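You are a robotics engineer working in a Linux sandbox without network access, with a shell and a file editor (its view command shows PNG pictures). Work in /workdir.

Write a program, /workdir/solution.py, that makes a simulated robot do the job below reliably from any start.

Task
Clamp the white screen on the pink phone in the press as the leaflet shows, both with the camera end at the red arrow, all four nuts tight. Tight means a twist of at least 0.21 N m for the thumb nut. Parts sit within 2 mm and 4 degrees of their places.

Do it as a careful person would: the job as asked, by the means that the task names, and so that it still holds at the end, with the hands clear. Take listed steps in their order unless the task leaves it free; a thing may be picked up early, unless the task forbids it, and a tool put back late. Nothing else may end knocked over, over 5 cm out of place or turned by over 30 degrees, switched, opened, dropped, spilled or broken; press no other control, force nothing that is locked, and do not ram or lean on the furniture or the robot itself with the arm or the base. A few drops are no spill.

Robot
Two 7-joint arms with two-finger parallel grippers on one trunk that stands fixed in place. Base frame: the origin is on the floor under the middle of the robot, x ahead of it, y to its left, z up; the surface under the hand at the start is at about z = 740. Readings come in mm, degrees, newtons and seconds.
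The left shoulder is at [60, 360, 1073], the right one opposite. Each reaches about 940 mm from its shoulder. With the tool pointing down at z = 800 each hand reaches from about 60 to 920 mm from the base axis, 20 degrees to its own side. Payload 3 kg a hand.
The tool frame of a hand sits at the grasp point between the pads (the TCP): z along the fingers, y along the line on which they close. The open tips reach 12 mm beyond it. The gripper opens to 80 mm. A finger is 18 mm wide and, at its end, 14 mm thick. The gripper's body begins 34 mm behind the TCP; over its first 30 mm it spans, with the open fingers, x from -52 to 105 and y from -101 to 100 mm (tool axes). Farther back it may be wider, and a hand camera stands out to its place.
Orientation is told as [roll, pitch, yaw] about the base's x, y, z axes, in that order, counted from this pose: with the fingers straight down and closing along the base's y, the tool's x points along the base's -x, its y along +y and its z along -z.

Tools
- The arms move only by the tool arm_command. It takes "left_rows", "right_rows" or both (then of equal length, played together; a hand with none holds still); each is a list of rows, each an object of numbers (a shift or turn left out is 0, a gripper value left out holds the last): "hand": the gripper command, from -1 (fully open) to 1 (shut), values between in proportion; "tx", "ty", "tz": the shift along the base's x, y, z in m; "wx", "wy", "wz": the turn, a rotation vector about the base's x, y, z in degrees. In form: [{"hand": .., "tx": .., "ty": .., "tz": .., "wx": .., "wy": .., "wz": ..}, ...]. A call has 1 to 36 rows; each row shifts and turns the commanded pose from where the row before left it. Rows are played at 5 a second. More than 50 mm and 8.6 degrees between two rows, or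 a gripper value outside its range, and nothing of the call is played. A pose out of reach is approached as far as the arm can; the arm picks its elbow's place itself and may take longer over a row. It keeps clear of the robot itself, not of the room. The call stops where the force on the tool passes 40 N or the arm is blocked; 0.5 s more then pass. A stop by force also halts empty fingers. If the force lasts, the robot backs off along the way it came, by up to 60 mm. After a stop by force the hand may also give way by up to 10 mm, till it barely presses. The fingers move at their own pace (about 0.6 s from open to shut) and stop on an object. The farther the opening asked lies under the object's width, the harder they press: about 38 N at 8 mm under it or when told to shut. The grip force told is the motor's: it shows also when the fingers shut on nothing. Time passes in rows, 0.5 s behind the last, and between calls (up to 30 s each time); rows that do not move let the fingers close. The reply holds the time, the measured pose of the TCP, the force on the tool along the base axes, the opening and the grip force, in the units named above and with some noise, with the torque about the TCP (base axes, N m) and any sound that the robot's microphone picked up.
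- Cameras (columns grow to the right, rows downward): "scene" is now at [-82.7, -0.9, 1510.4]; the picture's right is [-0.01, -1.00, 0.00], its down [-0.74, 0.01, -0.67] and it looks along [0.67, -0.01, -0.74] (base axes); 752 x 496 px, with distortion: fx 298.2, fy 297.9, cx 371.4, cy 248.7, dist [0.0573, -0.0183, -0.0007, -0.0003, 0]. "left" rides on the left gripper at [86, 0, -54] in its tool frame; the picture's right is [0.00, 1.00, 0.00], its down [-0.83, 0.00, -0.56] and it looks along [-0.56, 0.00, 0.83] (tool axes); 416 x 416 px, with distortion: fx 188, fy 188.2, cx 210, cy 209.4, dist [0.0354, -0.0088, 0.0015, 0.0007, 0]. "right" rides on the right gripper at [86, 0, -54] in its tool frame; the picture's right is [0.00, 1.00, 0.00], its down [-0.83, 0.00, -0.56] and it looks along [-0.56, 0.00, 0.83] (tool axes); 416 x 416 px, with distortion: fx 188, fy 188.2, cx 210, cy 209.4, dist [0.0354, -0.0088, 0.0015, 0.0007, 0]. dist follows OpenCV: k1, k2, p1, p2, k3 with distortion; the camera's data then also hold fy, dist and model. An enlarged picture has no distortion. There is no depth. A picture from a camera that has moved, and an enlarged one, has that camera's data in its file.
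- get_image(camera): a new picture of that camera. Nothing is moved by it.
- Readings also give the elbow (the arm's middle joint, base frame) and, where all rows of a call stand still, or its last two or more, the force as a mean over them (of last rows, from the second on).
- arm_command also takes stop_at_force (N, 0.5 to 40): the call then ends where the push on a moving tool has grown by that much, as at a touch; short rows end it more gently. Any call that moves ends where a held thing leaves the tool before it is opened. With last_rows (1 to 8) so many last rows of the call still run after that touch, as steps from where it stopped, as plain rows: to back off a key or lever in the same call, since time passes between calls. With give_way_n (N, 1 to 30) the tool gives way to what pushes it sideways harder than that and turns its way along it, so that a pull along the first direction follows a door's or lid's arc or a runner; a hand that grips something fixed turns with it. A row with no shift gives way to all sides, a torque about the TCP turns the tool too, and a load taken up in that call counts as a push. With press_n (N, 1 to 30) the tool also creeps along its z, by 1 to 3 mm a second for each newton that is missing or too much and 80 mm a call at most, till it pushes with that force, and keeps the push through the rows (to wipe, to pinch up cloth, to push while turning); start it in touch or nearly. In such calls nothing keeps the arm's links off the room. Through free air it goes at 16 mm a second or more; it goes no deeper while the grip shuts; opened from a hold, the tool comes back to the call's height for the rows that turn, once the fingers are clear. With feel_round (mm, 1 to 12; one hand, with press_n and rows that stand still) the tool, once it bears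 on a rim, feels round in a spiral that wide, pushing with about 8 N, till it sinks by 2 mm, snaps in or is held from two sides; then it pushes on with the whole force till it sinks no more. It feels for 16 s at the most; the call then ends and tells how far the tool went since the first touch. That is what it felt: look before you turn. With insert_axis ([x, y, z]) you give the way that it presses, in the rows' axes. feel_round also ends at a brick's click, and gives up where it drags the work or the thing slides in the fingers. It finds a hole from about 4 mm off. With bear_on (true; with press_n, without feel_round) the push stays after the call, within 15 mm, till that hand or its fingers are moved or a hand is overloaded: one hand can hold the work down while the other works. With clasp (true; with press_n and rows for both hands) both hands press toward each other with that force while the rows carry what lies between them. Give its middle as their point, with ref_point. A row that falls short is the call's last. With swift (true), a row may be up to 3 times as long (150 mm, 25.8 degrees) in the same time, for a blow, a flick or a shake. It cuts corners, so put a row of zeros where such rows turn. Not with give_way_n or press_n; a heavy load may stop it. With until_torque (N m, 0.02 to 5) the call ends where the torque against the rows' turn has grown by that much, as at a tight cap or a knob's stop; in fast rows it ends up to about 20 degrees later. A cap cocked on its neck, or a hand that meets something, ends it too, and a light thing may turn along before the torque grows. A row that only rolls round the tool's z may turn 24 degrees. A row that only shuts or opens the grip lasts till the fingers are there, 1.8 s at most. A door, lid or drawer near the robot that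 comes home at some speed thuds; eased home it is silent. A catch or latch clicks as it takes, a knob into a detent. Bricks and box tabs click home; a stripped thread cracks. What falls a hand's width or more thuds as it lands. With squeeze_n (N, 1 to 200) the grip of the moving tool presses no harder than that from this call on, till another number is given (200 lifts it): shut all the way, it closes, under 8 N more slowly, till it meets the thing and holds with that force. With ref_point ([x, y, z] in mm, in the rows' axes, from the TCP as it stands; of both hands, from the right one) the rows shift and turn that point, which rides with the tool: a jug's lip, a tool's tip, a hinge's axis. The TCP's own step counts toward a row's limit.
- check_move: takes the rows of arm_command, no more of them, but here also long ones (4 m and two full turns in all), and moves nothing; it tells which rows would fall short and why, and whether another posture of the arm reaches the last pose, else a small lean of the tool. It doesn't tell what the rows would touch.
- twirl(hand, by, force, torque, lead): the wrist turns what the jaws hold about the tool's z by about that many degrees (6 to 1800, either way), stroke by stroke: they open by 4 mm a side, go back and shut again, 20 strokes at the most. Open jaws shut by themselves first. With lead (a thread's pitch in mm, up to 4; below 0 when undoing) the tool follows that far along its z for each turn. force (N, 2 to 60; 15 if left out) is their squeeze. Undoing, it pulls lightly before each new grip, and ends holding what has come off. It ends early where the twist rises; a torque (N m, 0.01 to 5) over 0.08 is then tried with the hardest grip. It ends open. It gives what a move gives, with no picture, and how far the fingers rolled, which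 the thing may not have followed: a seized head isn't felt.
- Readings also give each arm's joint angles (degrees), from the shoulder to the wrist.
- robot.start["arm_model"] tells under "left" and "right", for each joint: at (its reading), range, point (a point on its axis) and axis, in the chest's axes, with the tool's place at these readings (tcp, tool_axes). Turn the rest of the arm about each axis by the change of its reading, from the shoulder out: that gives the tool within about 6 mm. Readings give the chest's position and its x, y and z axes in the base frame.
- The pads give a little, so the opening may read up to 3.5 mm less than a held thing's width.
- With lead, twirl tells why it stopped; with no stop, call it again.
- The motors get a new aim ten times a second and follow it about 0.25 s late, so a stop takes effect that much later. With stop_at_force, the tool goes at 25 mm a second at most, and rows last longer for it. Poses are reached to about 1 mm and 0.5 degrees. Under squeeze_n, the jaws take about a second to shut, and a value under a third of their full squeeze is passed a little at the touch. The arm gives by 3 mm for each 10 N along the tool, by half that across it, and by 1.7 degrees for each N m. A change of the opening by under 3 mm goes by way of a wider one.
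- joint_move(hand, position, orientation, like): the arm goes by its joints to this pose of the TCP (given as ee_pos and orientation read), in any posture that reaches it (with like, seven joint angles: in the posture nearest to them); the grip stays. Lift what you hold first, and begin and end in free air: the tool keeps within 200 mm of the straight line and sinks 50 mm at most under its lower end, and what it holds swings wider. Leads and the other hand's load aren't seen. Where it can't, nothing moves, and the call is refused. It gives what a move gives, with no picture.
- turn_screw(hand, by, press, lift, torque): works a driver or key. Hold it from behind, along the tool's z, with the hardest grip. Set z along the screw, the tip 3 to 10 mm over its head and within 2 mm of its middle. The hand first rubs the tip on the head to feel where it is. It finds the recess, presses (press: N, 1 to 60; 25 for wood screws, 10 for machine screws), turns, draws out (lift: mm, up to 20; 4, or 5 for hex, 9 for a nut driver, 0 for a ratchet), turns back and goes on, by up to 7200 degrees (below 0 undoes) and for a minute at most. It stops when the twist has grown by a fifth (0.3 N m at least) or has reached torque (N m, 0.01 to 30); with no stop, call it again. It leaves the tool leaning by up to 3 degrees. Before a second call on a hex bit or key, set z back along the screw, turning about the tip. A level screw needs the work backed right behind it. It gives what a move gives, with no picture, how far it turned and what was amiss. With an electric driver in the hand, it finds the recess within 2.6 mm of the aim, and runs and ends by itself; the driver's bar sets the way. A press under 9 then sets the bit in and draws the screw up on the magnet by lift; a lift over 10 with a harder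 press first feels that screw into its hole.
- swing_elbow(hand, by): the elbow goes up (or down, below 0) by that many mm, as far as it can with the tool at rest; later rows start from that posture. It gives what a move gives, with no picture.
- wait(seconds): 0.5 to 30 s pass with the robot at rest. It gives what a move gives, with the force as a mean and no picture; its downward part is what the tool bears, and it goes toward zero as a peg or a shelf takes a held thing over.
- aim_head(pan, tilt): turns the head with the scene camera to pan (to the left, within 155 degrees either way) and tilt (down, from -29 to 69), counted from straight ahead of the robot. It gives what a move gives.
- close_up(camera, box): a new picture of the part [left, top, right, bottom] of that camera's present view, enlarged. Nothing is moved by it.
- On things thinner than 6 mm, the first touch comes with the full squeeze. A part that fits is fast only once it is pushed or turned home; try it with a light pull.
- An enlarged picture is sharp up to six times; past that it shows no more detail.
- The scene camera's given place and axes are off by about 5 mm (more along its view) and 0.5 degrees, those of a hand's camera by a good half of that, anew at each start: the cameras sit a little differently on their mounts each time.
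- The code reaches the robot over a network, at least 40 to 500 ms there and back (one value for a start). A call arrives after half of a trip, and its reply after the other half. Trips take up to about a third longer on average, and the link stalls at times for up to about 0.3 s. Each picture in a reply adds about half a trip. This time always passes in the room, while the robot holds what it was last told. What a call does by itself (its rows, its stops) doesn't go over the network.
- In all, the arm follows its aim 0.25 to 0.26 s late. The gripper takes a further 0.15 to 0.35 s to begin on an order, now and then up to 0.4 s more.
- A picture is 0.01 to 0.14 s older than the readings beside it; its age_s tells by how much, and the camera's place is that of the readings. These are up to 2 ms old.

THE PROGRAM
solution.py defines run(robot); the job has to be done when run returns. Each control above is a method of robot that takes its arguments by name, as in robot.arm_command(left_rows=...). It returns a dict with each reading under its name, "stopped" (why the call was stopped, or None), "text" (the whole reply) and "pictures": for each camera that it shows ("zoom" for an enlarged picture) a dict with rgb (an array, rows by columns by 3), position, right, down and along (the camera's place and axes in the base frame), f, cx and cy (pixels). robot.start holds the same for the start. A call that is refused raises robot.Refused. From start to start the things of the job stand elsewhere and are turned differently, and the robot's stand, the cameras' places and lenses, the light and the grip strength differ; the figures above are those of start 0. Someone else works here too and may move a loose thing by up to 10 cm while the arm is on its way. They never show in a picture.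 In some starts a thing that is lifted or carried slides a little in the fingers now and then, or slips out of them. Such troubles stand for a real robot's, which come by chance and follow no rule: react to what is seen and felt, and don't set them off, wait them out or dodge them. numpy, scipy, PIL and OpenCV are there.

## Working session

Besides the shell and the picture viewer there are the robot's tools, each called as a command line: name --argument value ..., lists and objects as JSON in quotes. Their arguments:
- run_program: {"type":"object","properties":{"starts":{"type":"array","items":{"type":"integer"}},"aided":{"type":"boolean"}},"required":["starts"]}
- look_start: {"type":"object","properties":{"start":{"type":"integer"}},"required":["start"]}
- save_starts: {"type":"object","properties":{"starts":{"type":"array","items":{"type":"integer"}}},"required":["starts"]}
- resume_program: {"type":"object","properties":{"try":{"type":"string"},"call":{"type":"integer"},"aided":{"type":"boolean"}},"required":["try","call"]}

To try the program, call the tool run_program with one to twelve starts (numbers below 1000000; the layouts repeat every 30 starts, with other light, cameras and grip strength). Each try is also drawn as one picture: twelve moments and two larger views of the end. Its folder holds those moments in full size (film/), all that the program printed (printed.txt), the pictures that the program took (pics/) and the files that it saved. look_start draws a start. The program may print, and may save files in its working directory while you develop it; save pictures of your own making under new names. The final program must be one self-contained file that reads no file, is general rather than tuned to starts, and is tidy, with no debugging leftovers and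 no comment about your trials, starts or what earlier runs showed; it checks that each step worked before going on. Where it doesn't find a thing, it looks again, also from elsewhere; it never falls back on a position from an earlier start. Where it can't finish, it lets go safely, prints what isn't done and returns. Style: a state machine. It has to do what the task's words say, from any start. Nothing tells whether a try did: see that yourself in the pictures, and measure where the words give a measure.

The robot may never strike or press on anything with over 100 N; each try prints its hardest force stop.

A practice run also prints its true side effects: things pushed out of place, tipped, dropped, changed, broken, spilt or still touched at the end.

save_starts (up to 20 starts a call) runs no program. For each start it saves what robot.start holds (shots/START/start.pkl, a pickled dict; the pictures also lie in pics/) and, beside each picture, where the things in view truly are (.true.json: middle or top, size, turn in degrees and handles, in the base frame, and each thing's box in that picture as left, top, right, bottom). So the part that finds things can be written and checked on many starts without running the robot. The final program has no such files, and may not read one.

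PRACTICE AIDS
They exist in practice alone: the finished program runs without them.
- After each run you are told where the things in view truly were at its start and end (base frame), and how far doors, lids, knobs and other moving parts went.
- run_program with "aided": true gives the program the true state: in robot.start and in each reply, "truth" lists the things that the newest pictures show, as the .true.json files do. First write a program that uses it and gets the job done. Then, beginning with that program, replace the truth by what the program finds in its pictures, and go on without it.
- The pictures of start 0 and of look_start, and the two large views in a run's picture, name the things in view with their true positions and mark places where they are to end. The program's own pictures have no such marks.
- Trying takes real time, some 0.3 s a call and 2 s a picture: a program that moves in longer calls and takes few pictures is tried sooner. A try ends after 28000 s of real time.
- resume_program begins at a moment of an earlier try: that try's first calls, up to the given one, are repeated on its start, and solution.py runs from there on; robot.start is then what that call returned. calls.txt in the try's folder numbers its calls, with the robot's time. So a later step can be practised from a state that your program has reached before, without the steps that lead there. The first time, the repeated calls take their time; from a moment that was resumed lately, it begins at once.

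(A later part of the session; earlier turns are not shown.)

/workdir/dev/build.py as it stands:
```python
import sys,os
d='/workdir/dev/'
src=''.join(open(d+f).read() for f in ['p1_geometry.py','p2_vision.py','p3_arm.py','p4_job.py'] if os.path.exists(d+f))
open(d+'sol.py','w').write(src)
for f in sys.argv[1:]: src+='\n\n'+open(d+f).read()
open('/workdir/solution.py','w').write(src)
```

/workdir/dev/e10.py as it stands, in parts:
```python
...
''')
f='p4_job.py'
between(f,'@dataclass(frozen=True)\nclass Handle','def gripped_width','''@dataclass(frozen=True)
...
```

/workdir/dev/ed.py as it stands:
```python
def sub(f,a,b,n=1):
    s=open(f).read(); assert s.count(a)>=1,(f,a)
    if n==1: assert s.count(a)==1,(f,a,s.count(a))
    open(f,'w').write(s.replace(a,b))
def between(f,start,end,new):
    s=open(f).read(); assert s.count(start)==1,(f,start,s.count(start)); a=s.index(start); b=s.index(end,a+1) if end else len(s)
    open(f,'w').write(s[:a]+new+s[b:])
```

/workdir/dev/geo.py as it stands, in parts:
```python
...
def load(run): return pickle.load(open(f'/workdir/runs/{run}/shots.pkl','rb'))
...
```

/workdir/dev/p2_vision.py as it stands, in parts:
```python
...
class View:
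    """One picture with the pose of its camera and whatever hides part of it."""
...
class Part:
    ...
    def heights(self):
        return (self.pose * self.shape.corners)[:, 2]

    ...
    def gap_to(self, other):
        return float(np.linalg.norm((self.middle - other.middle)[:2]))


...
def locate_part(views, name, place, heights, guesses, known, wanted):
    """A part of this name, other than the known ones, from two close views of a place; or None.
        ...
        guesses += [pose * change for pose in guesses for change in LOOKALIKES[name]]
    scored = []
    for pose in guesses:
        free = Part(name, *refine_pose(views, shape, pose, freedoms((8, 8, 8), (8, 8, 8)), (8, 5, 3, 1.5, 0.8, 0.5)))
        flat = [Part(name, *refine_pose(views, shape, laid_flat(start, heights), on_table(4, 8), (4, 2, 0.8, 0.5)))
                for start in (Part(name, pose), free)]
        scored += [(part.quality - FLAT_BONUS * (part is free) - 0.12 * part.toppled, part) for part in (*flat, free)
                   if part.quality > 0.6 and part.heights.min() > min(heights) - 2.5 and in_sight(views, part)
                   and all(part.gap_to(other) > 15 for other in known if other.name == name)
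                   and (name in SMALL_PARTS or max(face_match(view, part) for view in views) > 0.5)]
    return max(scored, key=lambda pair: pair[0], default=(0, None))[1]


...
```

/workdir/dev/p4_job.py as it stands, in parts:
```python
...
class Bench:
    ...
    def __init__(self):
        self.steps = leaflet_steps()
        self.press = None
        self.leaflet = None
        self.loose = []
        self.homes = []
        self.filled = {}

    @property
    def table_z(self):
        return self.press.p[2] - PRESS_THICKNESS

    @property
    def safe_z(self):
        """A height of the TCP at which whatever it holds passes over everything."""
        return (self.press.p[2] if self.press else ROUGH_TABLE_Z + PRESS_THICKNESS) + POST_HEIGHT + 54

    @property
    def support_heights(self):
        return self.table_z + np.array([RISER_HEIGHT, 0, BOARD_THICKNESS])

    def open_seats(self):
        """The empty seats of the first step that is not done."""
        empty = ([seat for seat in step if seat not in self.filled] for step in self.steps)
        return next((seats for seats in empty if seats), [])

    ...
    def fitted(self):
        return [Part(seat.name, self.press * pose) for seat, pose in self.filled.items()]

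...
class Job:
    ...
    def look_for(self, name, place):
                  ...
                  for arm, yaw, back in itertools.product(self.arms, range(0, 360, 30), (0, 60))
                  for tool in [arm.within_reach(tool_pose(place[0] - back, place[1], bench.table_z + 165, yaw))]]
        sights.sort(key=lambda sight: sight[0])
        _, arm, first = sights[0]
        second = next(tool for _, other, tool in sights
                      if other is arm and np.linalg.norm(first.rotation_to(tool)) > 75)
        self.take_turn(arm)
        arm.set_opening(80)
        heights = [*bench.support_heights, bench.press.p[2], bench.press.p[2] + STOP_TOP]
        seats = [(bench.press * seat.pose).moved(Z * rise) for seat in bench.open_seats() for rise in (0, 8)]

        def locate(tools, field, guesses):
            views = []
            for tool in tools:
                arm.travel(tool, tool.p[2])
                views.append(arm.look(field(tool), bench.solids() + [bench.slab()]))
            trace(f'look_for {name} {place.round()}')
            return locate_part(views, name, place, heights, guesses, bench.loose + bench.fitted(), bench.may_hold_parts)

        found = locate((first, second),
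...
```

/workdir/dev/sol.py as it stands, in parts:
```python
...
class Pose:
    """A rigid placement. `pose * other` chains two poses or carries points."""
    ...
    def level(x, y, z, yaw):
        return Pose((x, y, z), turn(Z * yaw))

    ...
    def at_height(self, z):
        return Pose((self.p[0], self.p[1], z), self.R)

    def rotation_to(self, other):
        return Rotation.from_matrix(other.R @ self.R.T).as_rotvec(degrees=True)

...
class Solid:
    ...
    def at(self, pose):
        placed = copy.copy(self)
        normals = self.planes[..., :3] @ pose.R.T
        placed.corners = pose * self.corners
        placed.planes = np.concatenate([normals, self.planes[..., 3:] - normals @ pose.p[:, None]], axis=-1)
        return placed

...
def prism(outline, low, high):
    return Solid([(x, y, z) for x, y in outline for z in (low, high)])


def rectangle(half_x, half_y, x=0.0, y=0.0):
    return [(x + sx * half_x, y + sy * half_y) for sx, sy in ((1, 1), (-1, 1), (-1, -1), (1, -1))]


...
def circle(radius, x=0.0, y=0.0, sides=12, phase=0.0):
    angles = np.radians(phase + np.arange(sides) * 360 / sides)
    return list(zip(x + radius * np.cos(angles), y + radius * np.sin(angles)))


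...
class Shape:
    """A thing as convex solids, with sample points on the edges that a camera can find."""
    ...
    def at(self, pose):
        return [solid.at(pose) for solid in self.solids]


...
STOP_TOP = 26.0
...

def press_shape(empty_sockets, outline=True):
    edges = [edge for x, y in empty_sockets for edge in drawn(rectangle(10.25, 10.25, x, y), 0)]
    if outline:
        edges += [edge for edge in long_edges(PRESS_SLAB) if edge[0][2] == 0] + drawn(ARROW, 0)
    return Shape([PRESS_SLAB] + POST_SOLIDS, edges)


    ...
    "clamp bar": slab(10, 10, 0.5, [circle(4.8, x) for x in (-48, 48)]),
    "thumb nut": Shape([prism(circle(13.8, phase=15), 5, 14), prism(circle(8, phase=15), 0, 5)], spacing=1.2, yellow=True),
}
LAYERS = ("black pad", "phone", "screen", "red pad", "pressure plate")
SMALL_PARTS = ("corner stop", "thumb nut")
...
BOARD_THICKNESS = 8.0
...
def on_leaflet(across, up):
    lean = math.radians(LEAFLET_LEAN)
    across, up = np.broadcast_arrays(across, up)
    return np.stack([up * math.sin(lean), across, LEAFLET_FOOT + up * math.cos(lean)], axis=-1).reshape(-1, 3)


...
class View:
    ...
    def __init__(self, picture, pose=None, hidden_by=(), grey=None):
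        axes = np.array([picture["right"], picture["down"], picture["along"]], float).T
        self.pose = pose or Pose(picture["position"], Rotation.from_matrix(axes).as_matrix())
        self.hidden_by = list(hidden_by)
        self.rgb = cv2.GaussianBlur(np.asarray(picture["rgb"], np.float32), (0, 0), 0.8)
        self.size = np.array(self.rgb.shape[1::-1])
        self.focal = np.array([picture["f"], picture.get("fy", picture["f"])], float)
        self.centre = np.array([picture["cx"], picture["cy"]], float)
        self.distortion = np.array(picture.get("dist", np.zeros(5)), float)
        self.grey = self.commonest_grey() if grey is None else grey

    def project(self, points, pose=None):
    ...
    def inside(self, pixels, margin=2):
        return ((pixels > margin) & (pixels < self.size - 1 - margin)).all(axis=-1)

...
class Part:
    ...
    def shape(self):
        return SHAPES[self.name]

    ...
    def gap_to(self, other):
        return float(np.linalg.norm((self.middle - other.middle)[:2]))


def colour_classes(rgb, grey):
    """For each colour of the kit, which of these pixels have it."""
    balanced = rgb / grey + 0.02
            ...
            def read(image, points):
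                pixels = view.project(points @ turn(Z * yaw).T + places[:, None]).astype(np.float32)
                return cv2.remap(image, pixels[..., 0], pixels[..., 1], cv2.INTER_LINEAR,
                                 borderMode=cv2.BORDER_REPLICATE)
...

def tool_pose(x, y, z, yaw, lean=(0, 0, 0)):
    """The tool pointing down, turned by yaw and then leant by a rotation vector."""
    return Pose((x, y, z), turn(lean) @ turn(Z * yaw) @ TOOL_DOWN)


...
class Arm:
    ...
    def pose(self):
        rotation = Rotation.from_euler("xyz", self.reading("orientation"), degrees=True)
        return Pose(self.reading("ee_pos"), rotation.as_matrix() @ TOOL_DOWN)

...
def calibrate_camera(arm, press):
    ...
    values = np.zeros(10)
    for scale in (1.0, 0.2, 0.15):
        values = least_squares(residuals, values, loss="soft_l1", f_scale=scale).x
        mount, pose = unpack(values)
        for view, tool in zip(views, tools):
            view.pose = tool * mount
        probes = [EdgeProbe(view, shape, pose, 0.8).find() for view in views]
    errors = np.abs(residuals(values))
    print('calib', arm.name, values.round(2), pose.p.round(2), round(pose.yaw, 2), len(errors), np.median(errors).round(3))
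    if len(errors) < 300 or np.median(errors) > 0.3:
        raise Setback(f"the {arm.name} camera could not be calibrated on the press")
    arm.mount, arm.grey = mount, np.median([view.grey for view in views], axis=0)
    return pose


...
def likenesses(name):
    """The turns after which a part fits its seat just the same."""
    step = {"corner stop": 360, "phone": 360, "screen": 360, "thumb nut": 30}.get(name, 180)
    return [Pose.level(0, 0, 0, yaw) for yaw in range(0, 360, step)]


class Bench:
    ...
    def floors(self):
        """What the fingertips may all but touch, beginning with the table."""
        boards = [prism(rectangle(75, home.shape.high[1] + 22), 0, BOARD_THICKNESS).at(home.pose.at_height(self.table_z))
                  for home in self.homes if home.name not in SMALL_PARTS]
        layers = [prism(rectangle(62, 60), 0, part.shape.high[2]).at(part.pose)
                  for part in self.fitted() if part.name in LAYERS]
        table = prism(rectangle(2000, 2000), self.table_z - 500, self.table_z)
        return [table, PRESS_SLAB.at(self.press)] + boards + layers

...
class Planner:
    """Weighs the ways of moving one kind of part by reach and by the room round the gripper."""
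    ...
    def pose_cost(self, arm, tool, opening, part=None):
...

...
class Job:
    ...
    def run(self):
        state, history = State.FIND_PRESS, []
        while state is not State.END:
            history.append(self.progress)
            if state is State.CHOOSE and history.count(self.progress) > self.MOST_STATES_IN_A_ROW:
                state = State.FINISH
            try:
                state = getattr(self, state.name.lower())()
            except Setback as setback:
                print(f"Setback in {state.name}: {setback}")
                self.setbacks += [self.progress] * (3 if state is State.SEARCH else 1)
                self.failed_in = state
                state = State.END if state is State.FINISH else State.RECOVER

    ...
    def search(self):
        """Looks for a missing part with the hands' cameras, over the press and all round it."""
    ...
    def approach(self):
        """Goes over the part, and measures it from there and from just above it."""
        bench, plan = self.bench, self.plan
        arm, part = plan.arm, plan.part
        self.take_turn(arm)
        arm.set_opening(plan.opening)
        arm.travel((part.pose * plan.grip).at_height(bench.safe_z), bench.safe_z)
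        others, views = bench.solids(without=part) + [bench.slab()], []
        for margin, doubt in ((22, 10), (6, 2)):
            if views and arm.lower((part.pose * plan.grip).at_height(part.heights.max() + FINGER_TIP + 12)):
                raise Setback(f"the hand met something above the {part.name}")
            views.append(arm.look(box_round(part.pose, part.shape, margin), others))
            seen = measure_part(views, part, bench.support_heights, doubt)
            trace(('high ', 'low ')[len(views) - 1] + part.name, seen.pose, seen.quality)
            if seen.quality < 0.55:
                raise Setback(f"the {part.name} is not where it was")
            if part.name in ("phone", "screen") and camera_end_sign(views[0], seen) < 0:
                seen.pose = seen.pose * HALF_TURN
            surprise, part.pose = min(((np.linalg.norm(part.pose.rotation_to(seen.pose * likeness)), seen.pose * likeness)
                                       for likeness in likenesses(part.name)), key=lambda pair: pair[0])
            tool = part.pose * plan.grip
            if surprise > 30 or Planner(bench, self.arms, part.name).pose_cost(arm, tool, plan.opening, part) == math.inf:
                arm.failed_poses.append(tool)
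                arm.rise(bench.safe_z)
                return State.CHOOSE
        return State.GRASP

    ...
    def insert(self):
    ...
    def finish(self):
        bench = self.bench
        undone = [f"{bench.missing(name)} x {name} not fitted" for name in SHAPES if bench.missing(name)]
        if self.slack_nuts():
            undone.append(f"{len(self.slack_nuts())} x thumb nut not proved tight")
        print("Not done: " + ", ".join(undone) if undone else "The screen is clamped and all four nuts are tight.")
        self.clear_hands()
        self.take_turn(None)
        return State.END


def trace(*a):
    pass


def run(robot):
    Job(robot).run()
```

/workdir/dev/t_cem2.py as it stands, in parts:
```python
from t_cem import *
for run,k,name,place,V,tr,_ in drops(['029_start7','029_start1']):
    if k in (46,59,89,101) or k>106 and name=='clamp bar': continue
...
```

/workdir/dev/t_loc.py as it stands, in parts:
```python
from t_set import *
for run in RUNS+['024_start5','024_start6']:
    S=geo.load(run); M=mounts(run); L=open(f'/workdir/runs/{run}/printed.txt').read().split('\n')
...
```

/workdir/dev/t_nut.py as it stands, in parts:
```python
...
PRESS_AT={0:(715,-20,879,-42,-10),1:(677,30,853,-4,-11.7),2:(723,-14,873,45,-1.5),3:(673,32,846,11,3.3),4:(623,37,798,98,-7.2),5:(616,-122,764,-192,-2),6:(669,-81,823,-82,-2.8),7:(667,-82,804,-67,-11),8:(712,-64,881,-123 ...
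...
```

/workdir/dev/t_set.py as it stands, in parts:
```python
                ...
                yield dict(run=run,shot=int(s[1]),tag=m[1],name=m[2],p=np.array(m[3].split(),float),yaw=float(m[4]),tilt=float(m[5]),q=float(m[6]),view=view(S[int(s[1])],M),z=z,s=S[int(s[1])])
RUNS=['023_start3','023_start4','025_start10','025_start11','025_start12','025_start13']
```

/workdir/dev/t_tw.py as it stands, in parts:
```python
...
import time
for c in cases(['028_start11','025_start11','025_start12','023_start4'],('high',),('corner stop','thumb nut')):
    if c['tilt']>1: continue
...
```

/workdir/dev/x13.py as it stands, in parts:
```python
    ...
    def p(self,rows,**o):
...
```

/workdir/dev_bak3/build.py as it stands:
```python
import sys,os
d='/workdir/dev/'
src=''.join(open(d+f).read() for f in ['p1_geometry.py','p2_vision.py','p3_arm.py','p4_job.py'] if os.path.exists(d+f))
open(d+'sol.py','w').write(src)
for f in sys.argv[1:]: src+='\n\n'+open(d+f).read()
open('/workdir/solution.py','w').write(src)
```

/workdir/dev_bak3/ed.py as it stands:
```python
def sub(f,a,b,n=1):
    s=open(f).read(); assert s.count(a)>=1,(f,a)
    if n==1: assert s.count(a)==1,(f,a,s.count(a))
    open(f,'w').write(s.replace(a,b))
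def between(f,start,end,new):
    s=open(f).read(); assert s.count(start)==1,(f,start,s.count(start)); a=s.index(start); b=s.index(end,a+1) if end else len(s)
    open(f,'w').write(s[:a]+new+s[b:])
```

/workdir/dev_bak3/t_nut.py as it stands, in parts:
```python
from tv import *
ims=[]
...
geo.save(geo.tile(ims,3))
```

View /workdir/runs/030_start11/film.png

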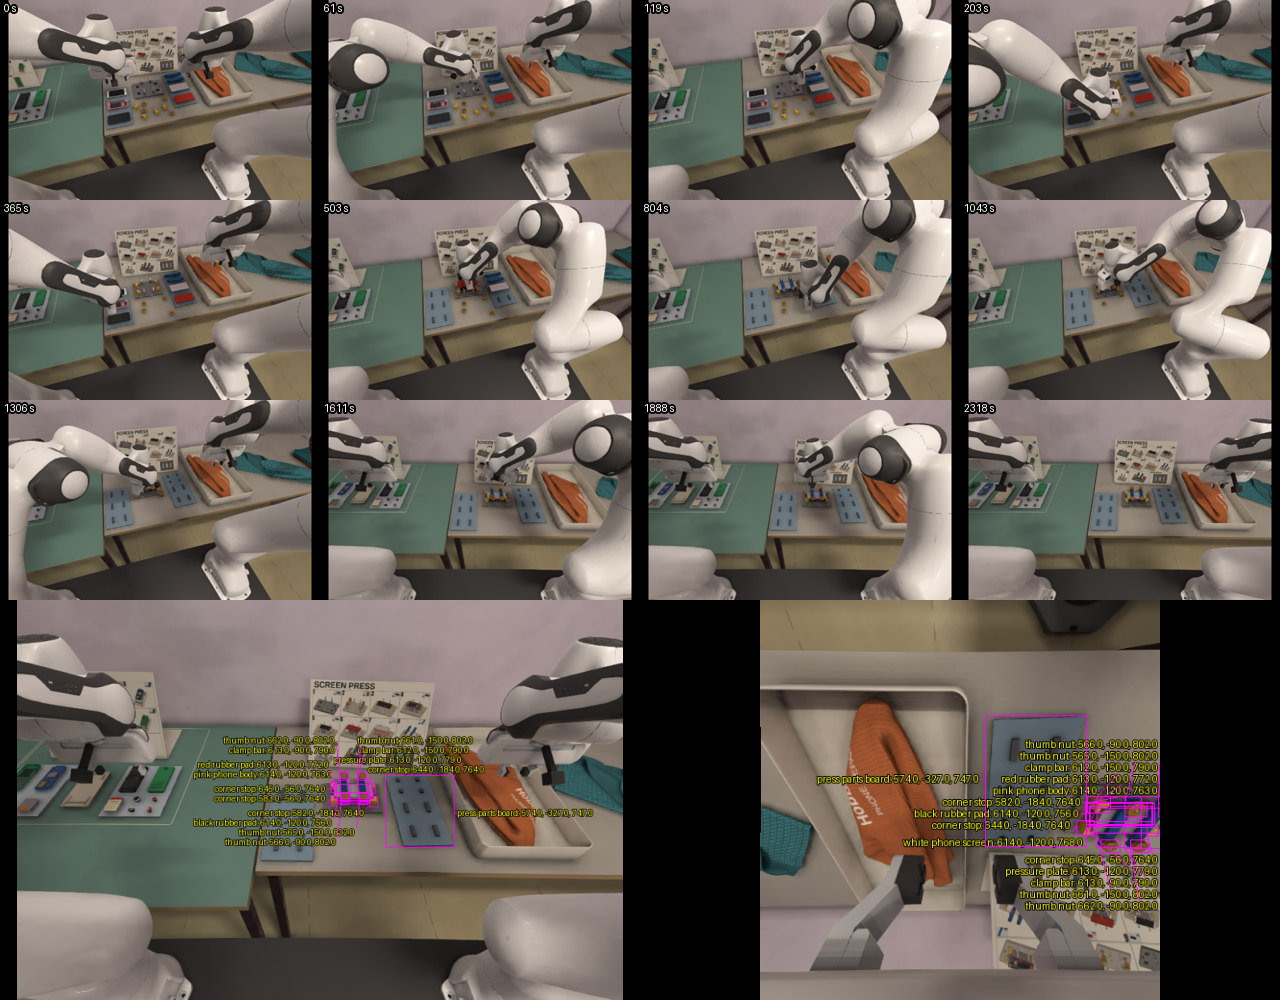

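```bash
cd /workdir; n=$(grep -n "== tighten" runs/030_start10/printed.txt | head -1 | cut -d: -f1); sed -n "$n,+42p" runs/030_start10/printed.txt | cut -c1-230; grep -n "== " runs/030_start10/printed.txt | tail -12
```

```text
== tighten [1884s real, 257 cpu]
   arm_c l  1407.8 [450.1, 459.9, 1018.6] [0.2, 0.2, 0.1] F [0.0, 0.1, -0.8] Tz -0.01 w 36.8 0.0 j7 -3.4  
   joint l  1409.2 [449.8, 459.6, 1019.9] [0.2, -0.3, 0.1] F [-0.5, -1.0, -0.3] Tz -0.03 w 36.8 0.1 j7 -9.1  
   arm_c r  1410.5 [449.7, -460.3, 1020.2] [0.0, -0.1, 0.2] F [-0.2, 0.7, -0.1] Tz 0.05 w 36.7 0.1 j7 -9.9  
   arm_c r  1414.6 [764.2, -50.1, 860.3] [-0.1, -0.1, 0.2] F [-1.3, -0.5, 1.4] Tz 0.02 w 36.7 0.1 j7 24.7  
  [shot 117]
# press [-0.6  0.1  0. ] yaw 0.5 tilt 0.0 q0.75
   arm_c r  1416.5 [762.7, -49.7, 836.5] [-0.1, -0.1, 0.2] F [-0.5, 0.5, 0.2] Tz -0.02 w 36.7 0.1 j7 24.8  
   arm_c r {'stop_at_force': 7} 1419.1 [762.2, -49.9, 812.7] [0.0, -0.1, 0.2] F [-0.9, -0.4, 0.1] Tz 0.02 w 36.7 0.0 j7 24.8  
   arm_c r {'stop_at_force': 7} 1420.2 [763.2, -50.0, 810.7] [0.4, 0.4, 0.2] F [-0.7, -0.1, -0.6] Tz 0.01 w 36.7 0.1 j7 24.4  
   arm_c r  1421.8 [763.5, -49.7, 810.7] [0.3, 0.6, 57.5] F [0.3, -0.2, -0.7] Tz -0.06 w 36.7 0.0 j7 -28.6  
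   arm_c r {'squeeze_n': 200} 1423.5 [763.3, -49.1, 811.2] [0.4, 0.5, 58.0] F [-1.0, 1.7, -0.3] Tz 0.03 w 27.3 22.9 j7 -29.1  
   arm_c r {'until_torque': 0.13} 1424.5 [763.3, -49.0, 811.1] [0.2, 0.3, 57.4] F [-1.2, 0.8, 0.7] Tz -0.03 w 27.4 23.0 j7 -28.4 row 2 (right hand): the torque grew by the amount asked 
   arm_c r  1425.8 [763.2, -49.2, 811.1] [0.1, 0.2, 56.0] F [3.8, 0.4, -0.9] Tz 0.15 w 27.3 22.9 j7 -27.1  
   arm_c r  1426.9 [763.3, -49.1, 811.1] [0.3, 0.4, 53.8] F [0.9, -1.5, -0.2] Tz 0.05 w 27.3 22.5 j7 -25.2  
   arm_c r  1428.0 [763.3, -49.1, 811.1] [0.2, 0.3, 51.8] F [3.3, -0.7, 0.9] Tz 0.12 w 27.3 22.9 j7 -23.2  
   arm_c r  1429.2 [763.3, -49.1, 811.1] [0.2, 0.2, 49.7] F [2.2, -2.6, -0.1] Tz 0.1 w 27.1 22.7 j7 -21.3  
   arm_c r  1430.3 [763.2, -49.3, 811.2] [0.3, 0.5, 47.6] F [0.8, -1.6, 0.0] Tz -0.04 w 27.0 22.6 j7 -19.3  
   arm_c r  1431.4 [763.0, -49.4, 811.2] [0.2, 0.4, 45.7] F [2.8, -0.1, 0.0] Tz 0.01 w 27.1 22.9 j7 -17.6  
   arm_c r  1432.6 [763.2, -49.3, 811.2] [0.2, 0.4, 43.5] F [0.1, -0.9, 0.4] Tz 0.0 w 26.9 22.8 j7 -15.6  
   arm_c r  1433.7 [763.2, -49.3, 811.2] [0.3, 0.4, 41.5] F [-1.5, -0.2, 1.9] Tz -0.01 w 26.6 23.3 j7 -13.8  
   arm_c r  1434.8 [763.2, -49.3, 811.2] [0.2, 0.4, 39.7] F [0.8, -0.5, 0.6] Tz -0.07 w 26.3 23.2 j7 -12.1  
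   arm_c r  1436.0 [763.4, -49.1, 811.2] [0.2, 0.5, 37.6] F [0.3, -2.2, 0.6] Tz -0.09 w 26.1 23.0 j7 -10.1  
   arm_c r  1437.1 [763.8, -49.0, 811.1] [0.2, 0.4, 35.4] F [1.4, -2.7, 0.5] Tz -0.07 w 25.6 23.3 j7 -8.1  
   arm_c r  1438.2 [764.0, -48.8, 811.1] [0.1, 0.5, 33.9] F [-1.2, -3.2, 1.5] Tz 0.12 w 25.5 22.8 j7 -6.7  
   arm_c r  1439.4 [764.2, -48.8, 811.1] [0.1, 0.5, 32.0] F [1.7, 0.4, 0.8] Tz 0.17 w 25.5 23.0 j7 -4.9  
   arm_c r  1440.5 [764.2, -48.8, 811.1] [0.1, 0.5, 30.1] F [0.5, -1.6, 0.1] Tz 0.19 w 25.5 22.8 j7 -3.1  
   arm_c r  1441.6 [764.3, -48.8, 811.1] [0.1, 0.4, 28.2] F [0.8, -0.9, -0.2] Tz 0.32 w 25.5 23.6 j7 -1.4  
   arm_c r  1442.7 [764.2, -48.9, 811.1] [0.1, 0.3, 26.4] F [2.4, -0.2, -0.1] Tz 0.26 w 25.5 22.5 j7 0.3  
   arm_c r  1443.9 [763.9, -49.1, 811.1] [0.1, 0.2, 24.2] F [2.5, 0.1, -1.2] Tz 0.28 w 25.7 23.0 j7 2.3  
   arm_c r  1445.8 [763.9, -49.2, 811.1] [0.1, 0.2, 22.2] F [0.6, 0.0, -1.5] Tz 0.27 w 26.0 22.4 j7 4.2  
   arm_c r  1446.9 [763.9, -49.2, 811.2] [0.1, 0.2, 19.9] F [-0.1, -0.7, 0.7] Tz 0.18 w 26.0 22.9 j7 6.3  
   arm_c r  1448.1 [763.7, -49.3, 811.2] [0.1, 0.1, 18.2] F [3.1, 1.4, -0.2] Tz 0.28 w 26.4 23.2 j7 7.9  
   arm_c r  1449.2 [763.5, -49.4, 811.3] [0.2, 0.4, 15.9] F [-0.6, 0.0, 0.1] Tz 0.18 w 26.6 22.7 j7 9.9  
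   arm_c r  1450.4 [763.8, -49.4, 811.4] [0.2, 0.4, 14.1] F [-0.4, -3.6, 0.3] Tz 0.22 w 27.0 22.7 j7 11.6  
# twists 0.29 [0.15, 0.05, 0.12, 0.1, -0.04, 0.01, 0.0, -0.01, -0.07, -0.09, -0.07, 0.12, 0.17, 0.19, 0.32, 0.26, 0.28, 0.27, 0.18, 0.28, 0.18, 0.22]  
   arm_c r  1452.9 [763.8, -48.2, 811.3] [0.2, 0.5, 13.5] F [-0.5, -0.2, -0.6] Tz -0.02 w 37.1 0.0 j7 12.2  
   arm_c r  1454.4 [764.3, -48.5, 811.8] [0.3, 0.3, 58.1] F [0.7, -0.8, 0.0] Tz 0.0 w 37.1 0.1 j7 -29.3  
   arm_c r {'squeeze_n': 200} 1456.1 [763.8, -48.2, 811.3] [0.3, 0.4, 58.2] F [-1.2, 0.9, 0.2] Tz 0.01 w 27.0 22.9 j7 -29.3  
   arm_c r {'until_torque': 0.13} 1457.2 [763.6, -48.7, 811.3] [0.3, 0.4, 57.4] F [-1.3, 1.2, 0.1] Tz -0.02 w 26.7 22.7 j7 -28.6 row 2 (right hand): the torque grew by the amount asked 
   arm_c r  1458.4 [763.7, -48.5, 811.3] [0.3, 0.4, 55.6] F [-0.3, -1.6, 0.2] Tz 0.2 w 26.8 22.8 j7 -26.9  
   arm_c r  1459.5 [763.9, -48.3, 811.3] [0.3, 0.4, 53.4] F [1.6, 1.4, -0.7] Tz 0.07 w 26.9 22.8 j7 -24.9  
   arm_c r  1460.7 [763.9, -48.4, 811.3] [0.3, 0.4, 51.6] F [-0.1, -0.6, 0.7] Tz 0.19 w 27.5 22.9 j7 -23.2  
812:== run_nut_down [1701s real, 257 cpu]
853:== choose [1884s real, 257 cpu]
854:== tighten [1884s real, 257 cpu]
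920:== tighten [2047s real, 258 cpu]
968:== tighten [2146s real, 258 cpu]
1030:== tighten [2277s real, 259 cpu]
1067:== tighten [2359s real, 259 cpu]
1132:== tighten [2512s real, 260 cpu]
1161:== tighten [2557s real, 260 cpu]
1208:== tighten [2685s real, 261 cpu]
1239:== tighten [2763s real, 261 cpu]
1240:== finish [2763s real, 261 cpu]
```

```bash
cd /workdir/dev; cp -r /workdir/dev /workdir/dev_bak4 2>/dev/null; cat > t_leaf.py <<'E'
from t_nut import *
rows=[]
for s in range(10):
    v=View(geo.load(f'007_start{s}')[1]); x,y,lx,ly,lyaw=PRESS_AT[s]
    rows.append((s,[ (i,View(p).size.tolist()) for i,p in enumerate(geo.load(f'007_start{s}'))]))
print(rows[0])
import glob,os
print(sorted(os.listdir('/workdir/runs/030_start10/pics'))[:40])
E
python3 t_leaf.py; sed -n 300,352p p2_vision.py
```

```text
(0, [(0, [752, 496]), (1, [752, 497])])
['000_left.json', '000_left.png', '000_right.json', '000_right.png', '000_scene.json', '000_scene.png', '006_zoom.json', '006_zoom.png', '009_zoom.json', '009_zoom.png', '012_zoom.json', '012_zoom.png', '015_zoom.json', '015_zoom.png', '018_zoom.json', '018_zoom.png', '024_zoom.json', '024_zoom.png', '027_zoom.json', '027_zoom.png', '030_zoom.json', '030_zoom.png', '033_zoom.json', '033_zoom.png', '037_zoom.json', '037_zoom.png', '038_zoom.json', '038_zoom.png', '042_zoom.json', '042_zoom.png', '046_zoom.json', '046_zoom.png', '053_zoom.json', '053_zoom.png', '054_zoom.json', '054_zoom.png', '063_zoom.json', '063_zoom.png', '064_zoom.json', '064_zoom.png']
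                      for i, j in peaks]
    results = []
    for found in candidates:
        kept = []
        for score, pose in sorted(found, key=lambda candidate: -candidate[0])[:400]:
            if len(kept) < 6 and all(pose.gap_to(other) > 16 for _, other in kept):
                kept.append((score, pose))
        results.append(kept)
    return results


def camera_end_sign(view, part):
    """+1 if the camera end of the phone or screen is at the pose's +x end, -1 if not, 0 if unclear."""
    z = part.shape.high[2]
    scores = []
    for end in (part.pose, part.pose * HALF_TURN):
        if part.name == "phone":
            scores.append(colour_share(view, end * patch((34, 56), (-24, 24), z), "green"))
        else:
            bezel = view.colours(end * patch((53, 58), (-10, 10), z, 0.5)).mean(axis=1)
            scores.append(1 - np.quantile(bezel, 0.3) / np.quantile(bezel, 0.85) if len(bezel) > 200 else None)
    if None in scores or abs(scores[0] - scores[1]) < 0.06:
        return 0
    return 1 if scores[0] > scores[1] else -1


def find_slabs(view, centre, reach, names, wanted):
    """The flat parts whose undersides lie at about the centre's height, where wanted(place) holds."""
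    figures = [([(62, SHAPES[name].high[1], 0, 0)], FACES[name]) for name in names]
    parts = []
    for name, found in zip(names, find_figures(view, Pose(centre + 6 * Z), reach, figures)):
        for score, pose in found:
            if wanted(pose.p) and score > 0.6 * found[0][0]:
                ends = [pose, pose * HALF_TURN] if name in ("phone", "screen") else [pose]
                fits = [Part(name, *fit_pose([view], SHAPES[name], end.at_height(centre[2]), on_table(7, 3)))
                        for end in ends]
                part = max(fits, key=lambda fit: fit.quality + (len(fits) > 1 and camera_end_sign(view, fit)))
                if part.quality > 0.35 and face_match(view, part) > 0.4:
                    parts.append(Part(name, part.pose, (2 * score + part.quality) / 3))
    kept = []
    for part in sorted(parts, key=lambda part: -part.quality):
        if all(part.gap_to(other) > 18 for other in kept):
            kept.append(part)
    return kept


def find_press(view, centre, reach, empty_sockets):
    """The pose of the press, known by its sockets or the stops in them and by its red arrow, or None."""
    if empty_sockets:
        height = 0.0
        figure = ([(95, 65, 0, 0)] + [(10.25, 10.25, x, y) for x, y in empty_sockets],
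                  [("yellow", 7, 7, x, y) for x, y in SOCKETS if (x, y) not in empty_sockets])
    else:
```

```bash
cd /workdir; python3 - <<'E'
import cv2,glob,json,re,numpy as np,sys
sys.path.insert(0,'dev')
from sol import *
tiles=[]
for d in ['023_start3','023_start4','024_start5','024_start6','029_start7','030_start10','030_start11','025_start12','025_start13']:
    t=open(f'runs/{d}/printed.txt').read()
    m=re.search(r"leaflet \[\s*([-\d.]+)\s+([-\d.]+)\s+([-\d.]+)\s*\] yaw ([-\d.]+)",t)
    if not m: print(d,'none'); continue
    L=Pose.level(*map(float,m.groups()))
    best=None
    for f in sorted(glob.glob(f'runs/{d}/pics/*_zoom.json'))[:14]:
        j=json.load(open(f))
        if j['position'][2]<1300: continue
        j['rgb']=cv2.imread(f[:-4]+'png')
        v=View(j); a,u=np.meshgrid(np.linspace(210,-210,560),np.linspace(300,0,400))
        px=v.project(L*on_leaflet(a,u)).reshape(400,560,2).astype(np.float32)
        sc=v.inside(px).mean()*v.focal[0]**.2
        if best is None or sc>best[0]: best=(sc,cv2.remap(j['rgb'],px[...,0],px[...,1],cv2.INTER_CUBIC))
    im=best[1]; cv2.putText(im,d,(380,30),0,.7,(0,0,255),2); tiles.append(im)
while len(tiles)%3: tiles.append(tiles[0]*0)
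cv2.imwrite('/tmp/leaflets.png',np.vstack([np.hstack(tiles[i:i+3]) for i in range(0,len(tiles),3)]))
E
```

```text
(no output)
```

View /tmp/leaflets.png

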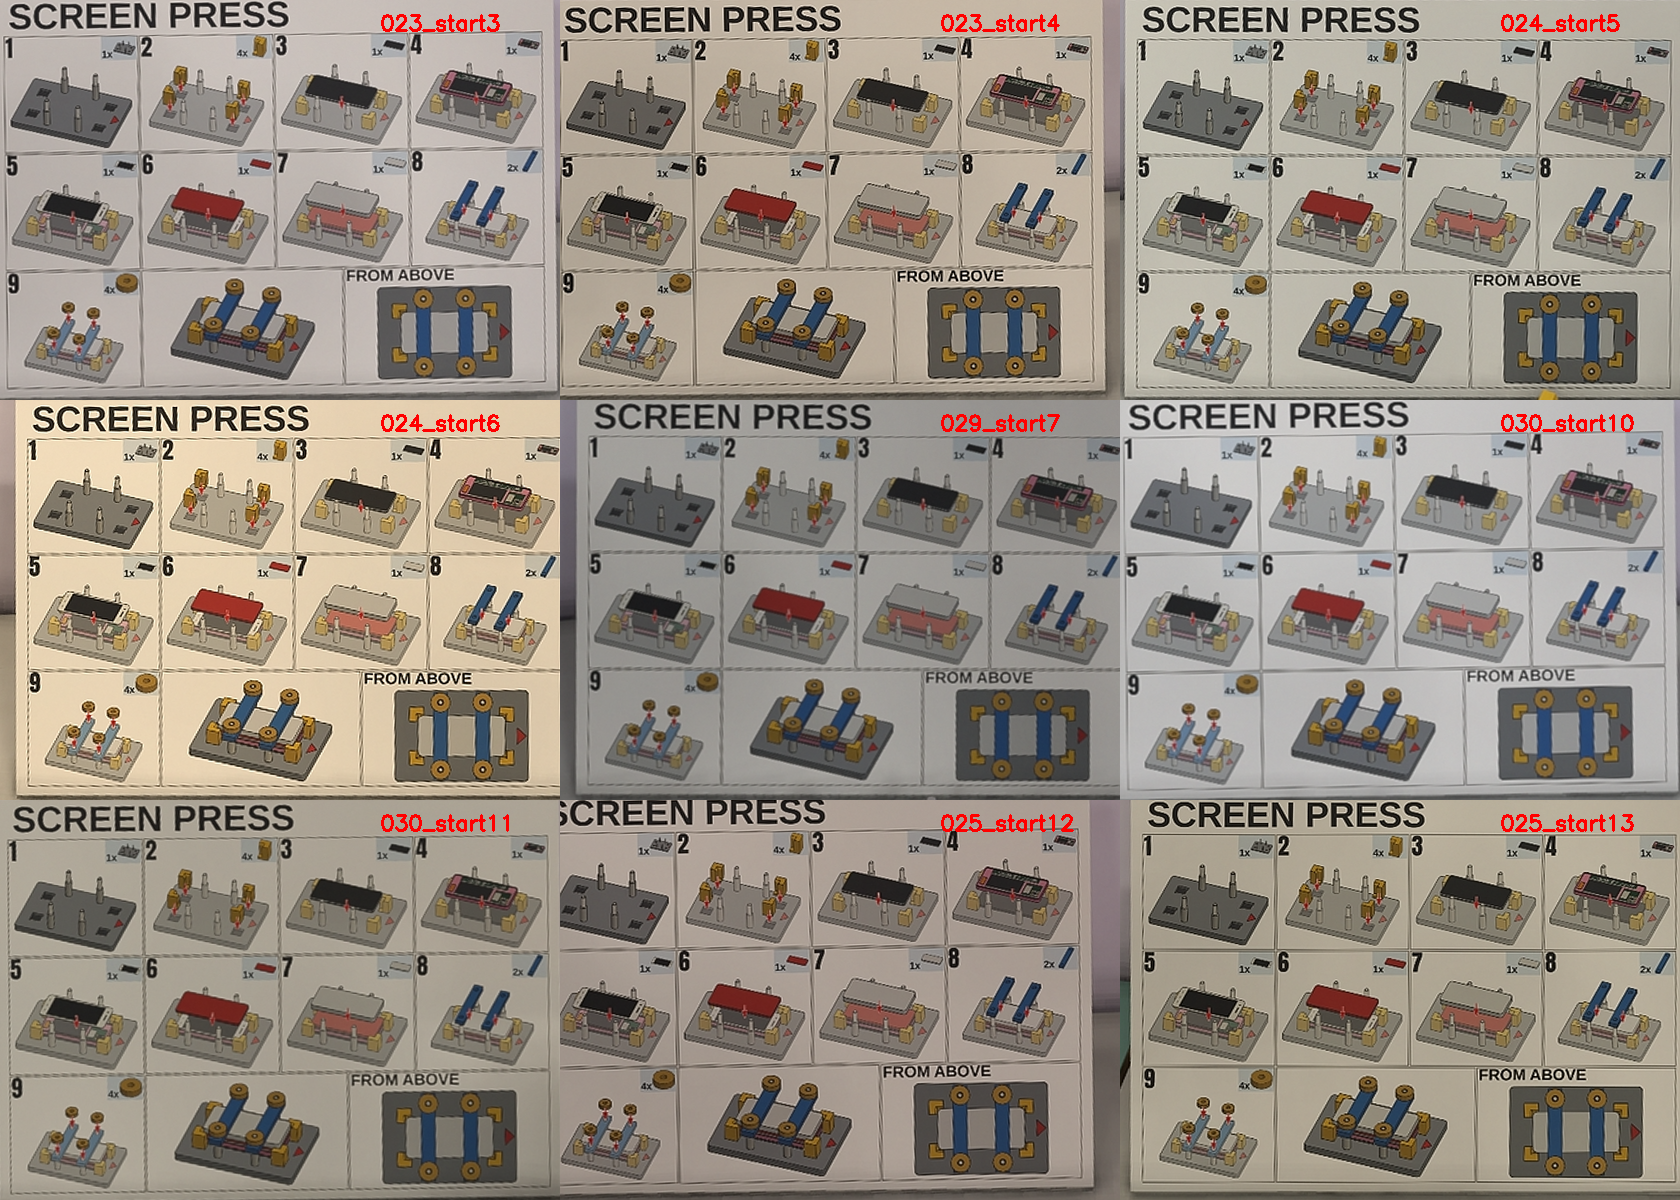

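```bash
cd /workdir; ls runs/030_start10; sed -n 100,106p runs/030_start10/calls.txt | cut -c1-300; cd dev; python3 - <<'E'
from ed import sub
f='p4_job.py'
sub(f,'''    def open_seats(self):
''','''    @property
    def perch_heights(self):
        """The heights of all the surfaces on which a fallen part may lie."""
        tops = {"layer" if part.name in LAYERS else part.name: part.heights.max() for part in self.fitted()}
        return [*self.support_heights, self.press.p[2], *tops.values()]

    def open_seats(self):
''')
sub(f,"        heights = [*bench.support_heights, bench.press.p[2], bench.press.p[2] + STOP_TOP]\n","")
sub(f,'''            return locate_part(views, name, place, heights, guesses, bench.loose + bench.fitted(), bench.may_hold_parts)
''','''            known = bench.loose + bench.fitted()
            return locate_part(views, name, place, bench.perch_heights, guesses, known, bench.may_hold_parts)
''')
sub('p2_vision.py',"and all(part.gap_to(other) > 15 for other in known if other.name == name)","and all(np.linalg.norm(part.middle - other.middle) > 12 for other in known if other.name == name)")
E
awk 'length>120{print FILENAME": "FNR": "length}' p[1-4]_*.py; python3 -m pyflakes --version 2>/dev/null; grep -n "gap_to(other) > 15" p*.py
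```

```text
calls.txt
film
film.png
pics
printed.txt
shots.pkl
solution.py
100 262.2 s close_up
101 262.9 s close_up
102 265.4 s arm_command
103 268.0 s arm_command
104 268.2 s close_up
105 271.6 s arm_command
106 273.9 s arm_command
p1_geometry.py: 238: 123
p3_arm.py: 288: 123
p4_job.py: 105: 121
p4_job.py: 676: 122
p4_job.py: 679: 122
p2_vision.py:481:        if part and part.quality > 0.45 and all(part.gap_to(other) > 15 for other in [*parts, *known]):
```

```bash
cd /workdir/dev; python3 - <<'E'
from ed import sub
f='p2_vision.py'
sub(f,'''        return float(np.linalg.norm((self.middle - other.middle)[:2]))
''','''        return float(np.linalg.norm((self.middle - other.middle)[:2]))

    def is_among(self, parts):
        return any(np.linalg.norm(self.middle - other.middle) < 13 for other in parts)
''')
sub(f,"and all(part.gap_to(other) > 15 for other in [*parts, *known]):","and not part.is_among([*parts, *known]):")
sub(f,"and all(np.linalg.norm(part.middle - other.middle) > 12 for other in known if other.name == name)","and not part.is_among(other for other in known if other.name == name)")
f='p1_geometry.py'
sub(f,'''    "thumb nut": Shape([prism(circle(13.8, phase=15), 5, 14), prism(circle(8, phase=15), 0, 5)], spacing=1.2, yellow=True),
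''','''    "thumb nut": thumb_nut(),
''')
sub(f,'''def press_shape(''','''def thumb_nut():
    """A twelve-sided disc on a collar."""
    return Shape([prism(circle(13.8, phase=15), 5, 14), prism(circle(8, phase=15), 0, 5)], spacing=1.2, yellow=True)


def press_shape(''')
f='p4_job.py'
sub(f,'''        boards = [prism(rectangle(75, home.shape.high[1] + 22), 0, BOARD_THICKNESS).at(home.pose.at_height(self.table_z))
                  for home in self.homes if home.name not in SMALL_PARTS]
''','''        boards = [prism(rectangle(75, home.shape.high[1] + 22), self.table_z, self.table_z + BOARD_THICKNESS)
                  .at(home.pose.at_height(0)) for home in self.homes if home.name not in SMALL_PARTS]
''')
sub(f,'''            surprise, part.pose = min(((np.linalg.norm(part.pose.rotation_to(seen.pose * likeness)), seen.pose * likeness)
                                       for likeness in likenesses(part.name)), key=lambda pair: pair[0])
            tool = part.pose * plan.grip
            if surprise > 30 or Planner(bench, self.arms, part.name).pose_cost(arm, tool, plan.opening, part) == math.inf:
''','''            poses = [seen.pose * likeness for likeness in likenesses(part.name)]
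            surprises = [np.linalg.norm(part.pose.rotation_to(pose)) for pose in poses]
            part.pose = poses[np.argmin(surprises)]
            tool = part.pose * plan.grip
            cost = Planner(bench, self.arms, part.name).pose_cost(arm, tool, plan.opening, part)
            if min(surprises) > 30 or cost == math.inf:
''')
sub(f,'''        print("Not done: " + ", ".join(undone) if undone else "The screen is clamped and all four nuts are tight.")
''','''        if undone:
            print("Not done: " + ", ".join(undone))
        else:
            stood = ", ".join(f"{twists[-1]:.2f}" for twists in self.twists.values())
            print(f"The screen is clamped; the nuts have stood twists of {stood} N m.")
''')
sub(f,'''            except Setback as setback:
''','''            except (Setback, *FIT_ERRORS) as setback:
''')
sub('p3_arm.py','''def tool_pose(''','''# What a fit may raise on a picture that shows nothing of use.
FIT_ERRORS = (ValueError, IndexError, cv2.error)


def tool_pose(''')
sub('p3_arm.py',"    print('calib', arm.name, values.round(2), pose.p.round(2), round(pose.yaw, 2), len(errors), np.median(errors).round(3))\n","    trace(f'calib {arm.name} {values.round(2)} {len(errors)} {np.median(errors):.3f}', pose)\n")
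sub(f,'''def trace(*a):
    pass


''','')
open('build.py','w').write('''import sys,os,re
d='/workdir/dev/'
src=''.join(open(d+f).read() for f in ['p1_geometry.py','p2_vision.py','p3_arm.py','p4_job.py'])
open(d+'sol.py','w').write(src+'\\n\\ndef trace(*a):\\n    pass\\n')
if len(sys.argv)==1: src=re.sub(r'(?m)^ +trace\\(.*\\n','',src)
for f in sys.argv[1:]: src+='\\n\\n'+open(d+f).read()
open('/workdir/solution.py','w').write(src)
''')
E
python3 build.py; cd ..; python3 - <<'E'
import ast,re,collections
s=open('solution.py').read(); t=ast.parse(s)
print(len(s.splitlines()),'lines; long:',[i+1 for i,l in enumerate(s.splitlines()) if len(l)>120],'trace' in s)
names=collections.Counter(re.findall(r'[A-Za-z_]\w*',s))
for n in ast.walk(t):
    if isinstance(n,(ast.FunctionDef,ast.ClassDef)) and names[n.name]<2 and names[n.name.upper()]<1: print('unused def',n.name)
    if isinstance(n,ast.Assign):
        for x in n.targets:
            for y in ast.walk(x):
                nm=getattr(y,'id',None) or getattr(y,'attr',None)
                if nm and names[nm]<2: print('unused',nm)
    if isinstance(n,(ast.Import,ast.ImportFrom)):
        for a in n.names:
            if names[a.asname or a.name]<2: print('unused import',a.name)
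for f in ast.walk(t):
    if isinstance(f,ast.FunctionDef):
        st={n.id for n in ast.walk(f) if isinstance(n,ast.Name) and isinstance(n.ctx,ast.Store)}|{a.arg for a in f.args.args}
        ld={n.id for n in ast.walk(f) if isinstance(n,ast.Name) and isinstance(n.ctx,ast.Load)}
        if st-ld-{'_','self'}: print(f.name,st-ld-{'_','self'})
E
grep -n "#" solution.py | grep -v -- "-----" | cut -c1-140
```

```text
2210 lines; long: [] False
unused def __mul__
190:# The press: origin in the middle of its top face, x towards the red arrow.
234:# The parts: origin in the middle of the underside, x towards the camera end.
264:# The flat parts are laid out on risers, on thin boards.
269:# The leaflet: origin in the middle of its foot, leaning away along x.
517:# The turns after which a part looks much the same, though it would not fit its seat.
721:# The faces that a small part can rest on, as turns from upright.
944:# What a fit may raise on a picture that shows nothing of use.
1190:# Yaw, pitch, height and forward offset of the tool over the press.
1425:# A toppled stop or nut is taken with the tool leaning steeply one way, and set upright with it leaning the other.
1731:    # Looking over the bench
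1863:    # Taking a part
1953:    # Fitting it
2059:    # The nuts
2162:    # Setbacks and the end
```

```bash
cd /workdir/dev; python3 build.py dbg.py; python3 t_plan.py "[2]"; df -h /workdir | tail -1
```

```text
2 12 stop l0.7|stop l0.8|stop r1.2|stop r2.2 L10|pad l4.9|phon l3.7|scre l4.0|pad r4.3|plat r2.7|bar r2.8|bar r4.4|nut r0.3|nut r0.4|nut r2.0|nut l4.1 L7
/dev/vda        252G  3.7G   78G   5% /
```

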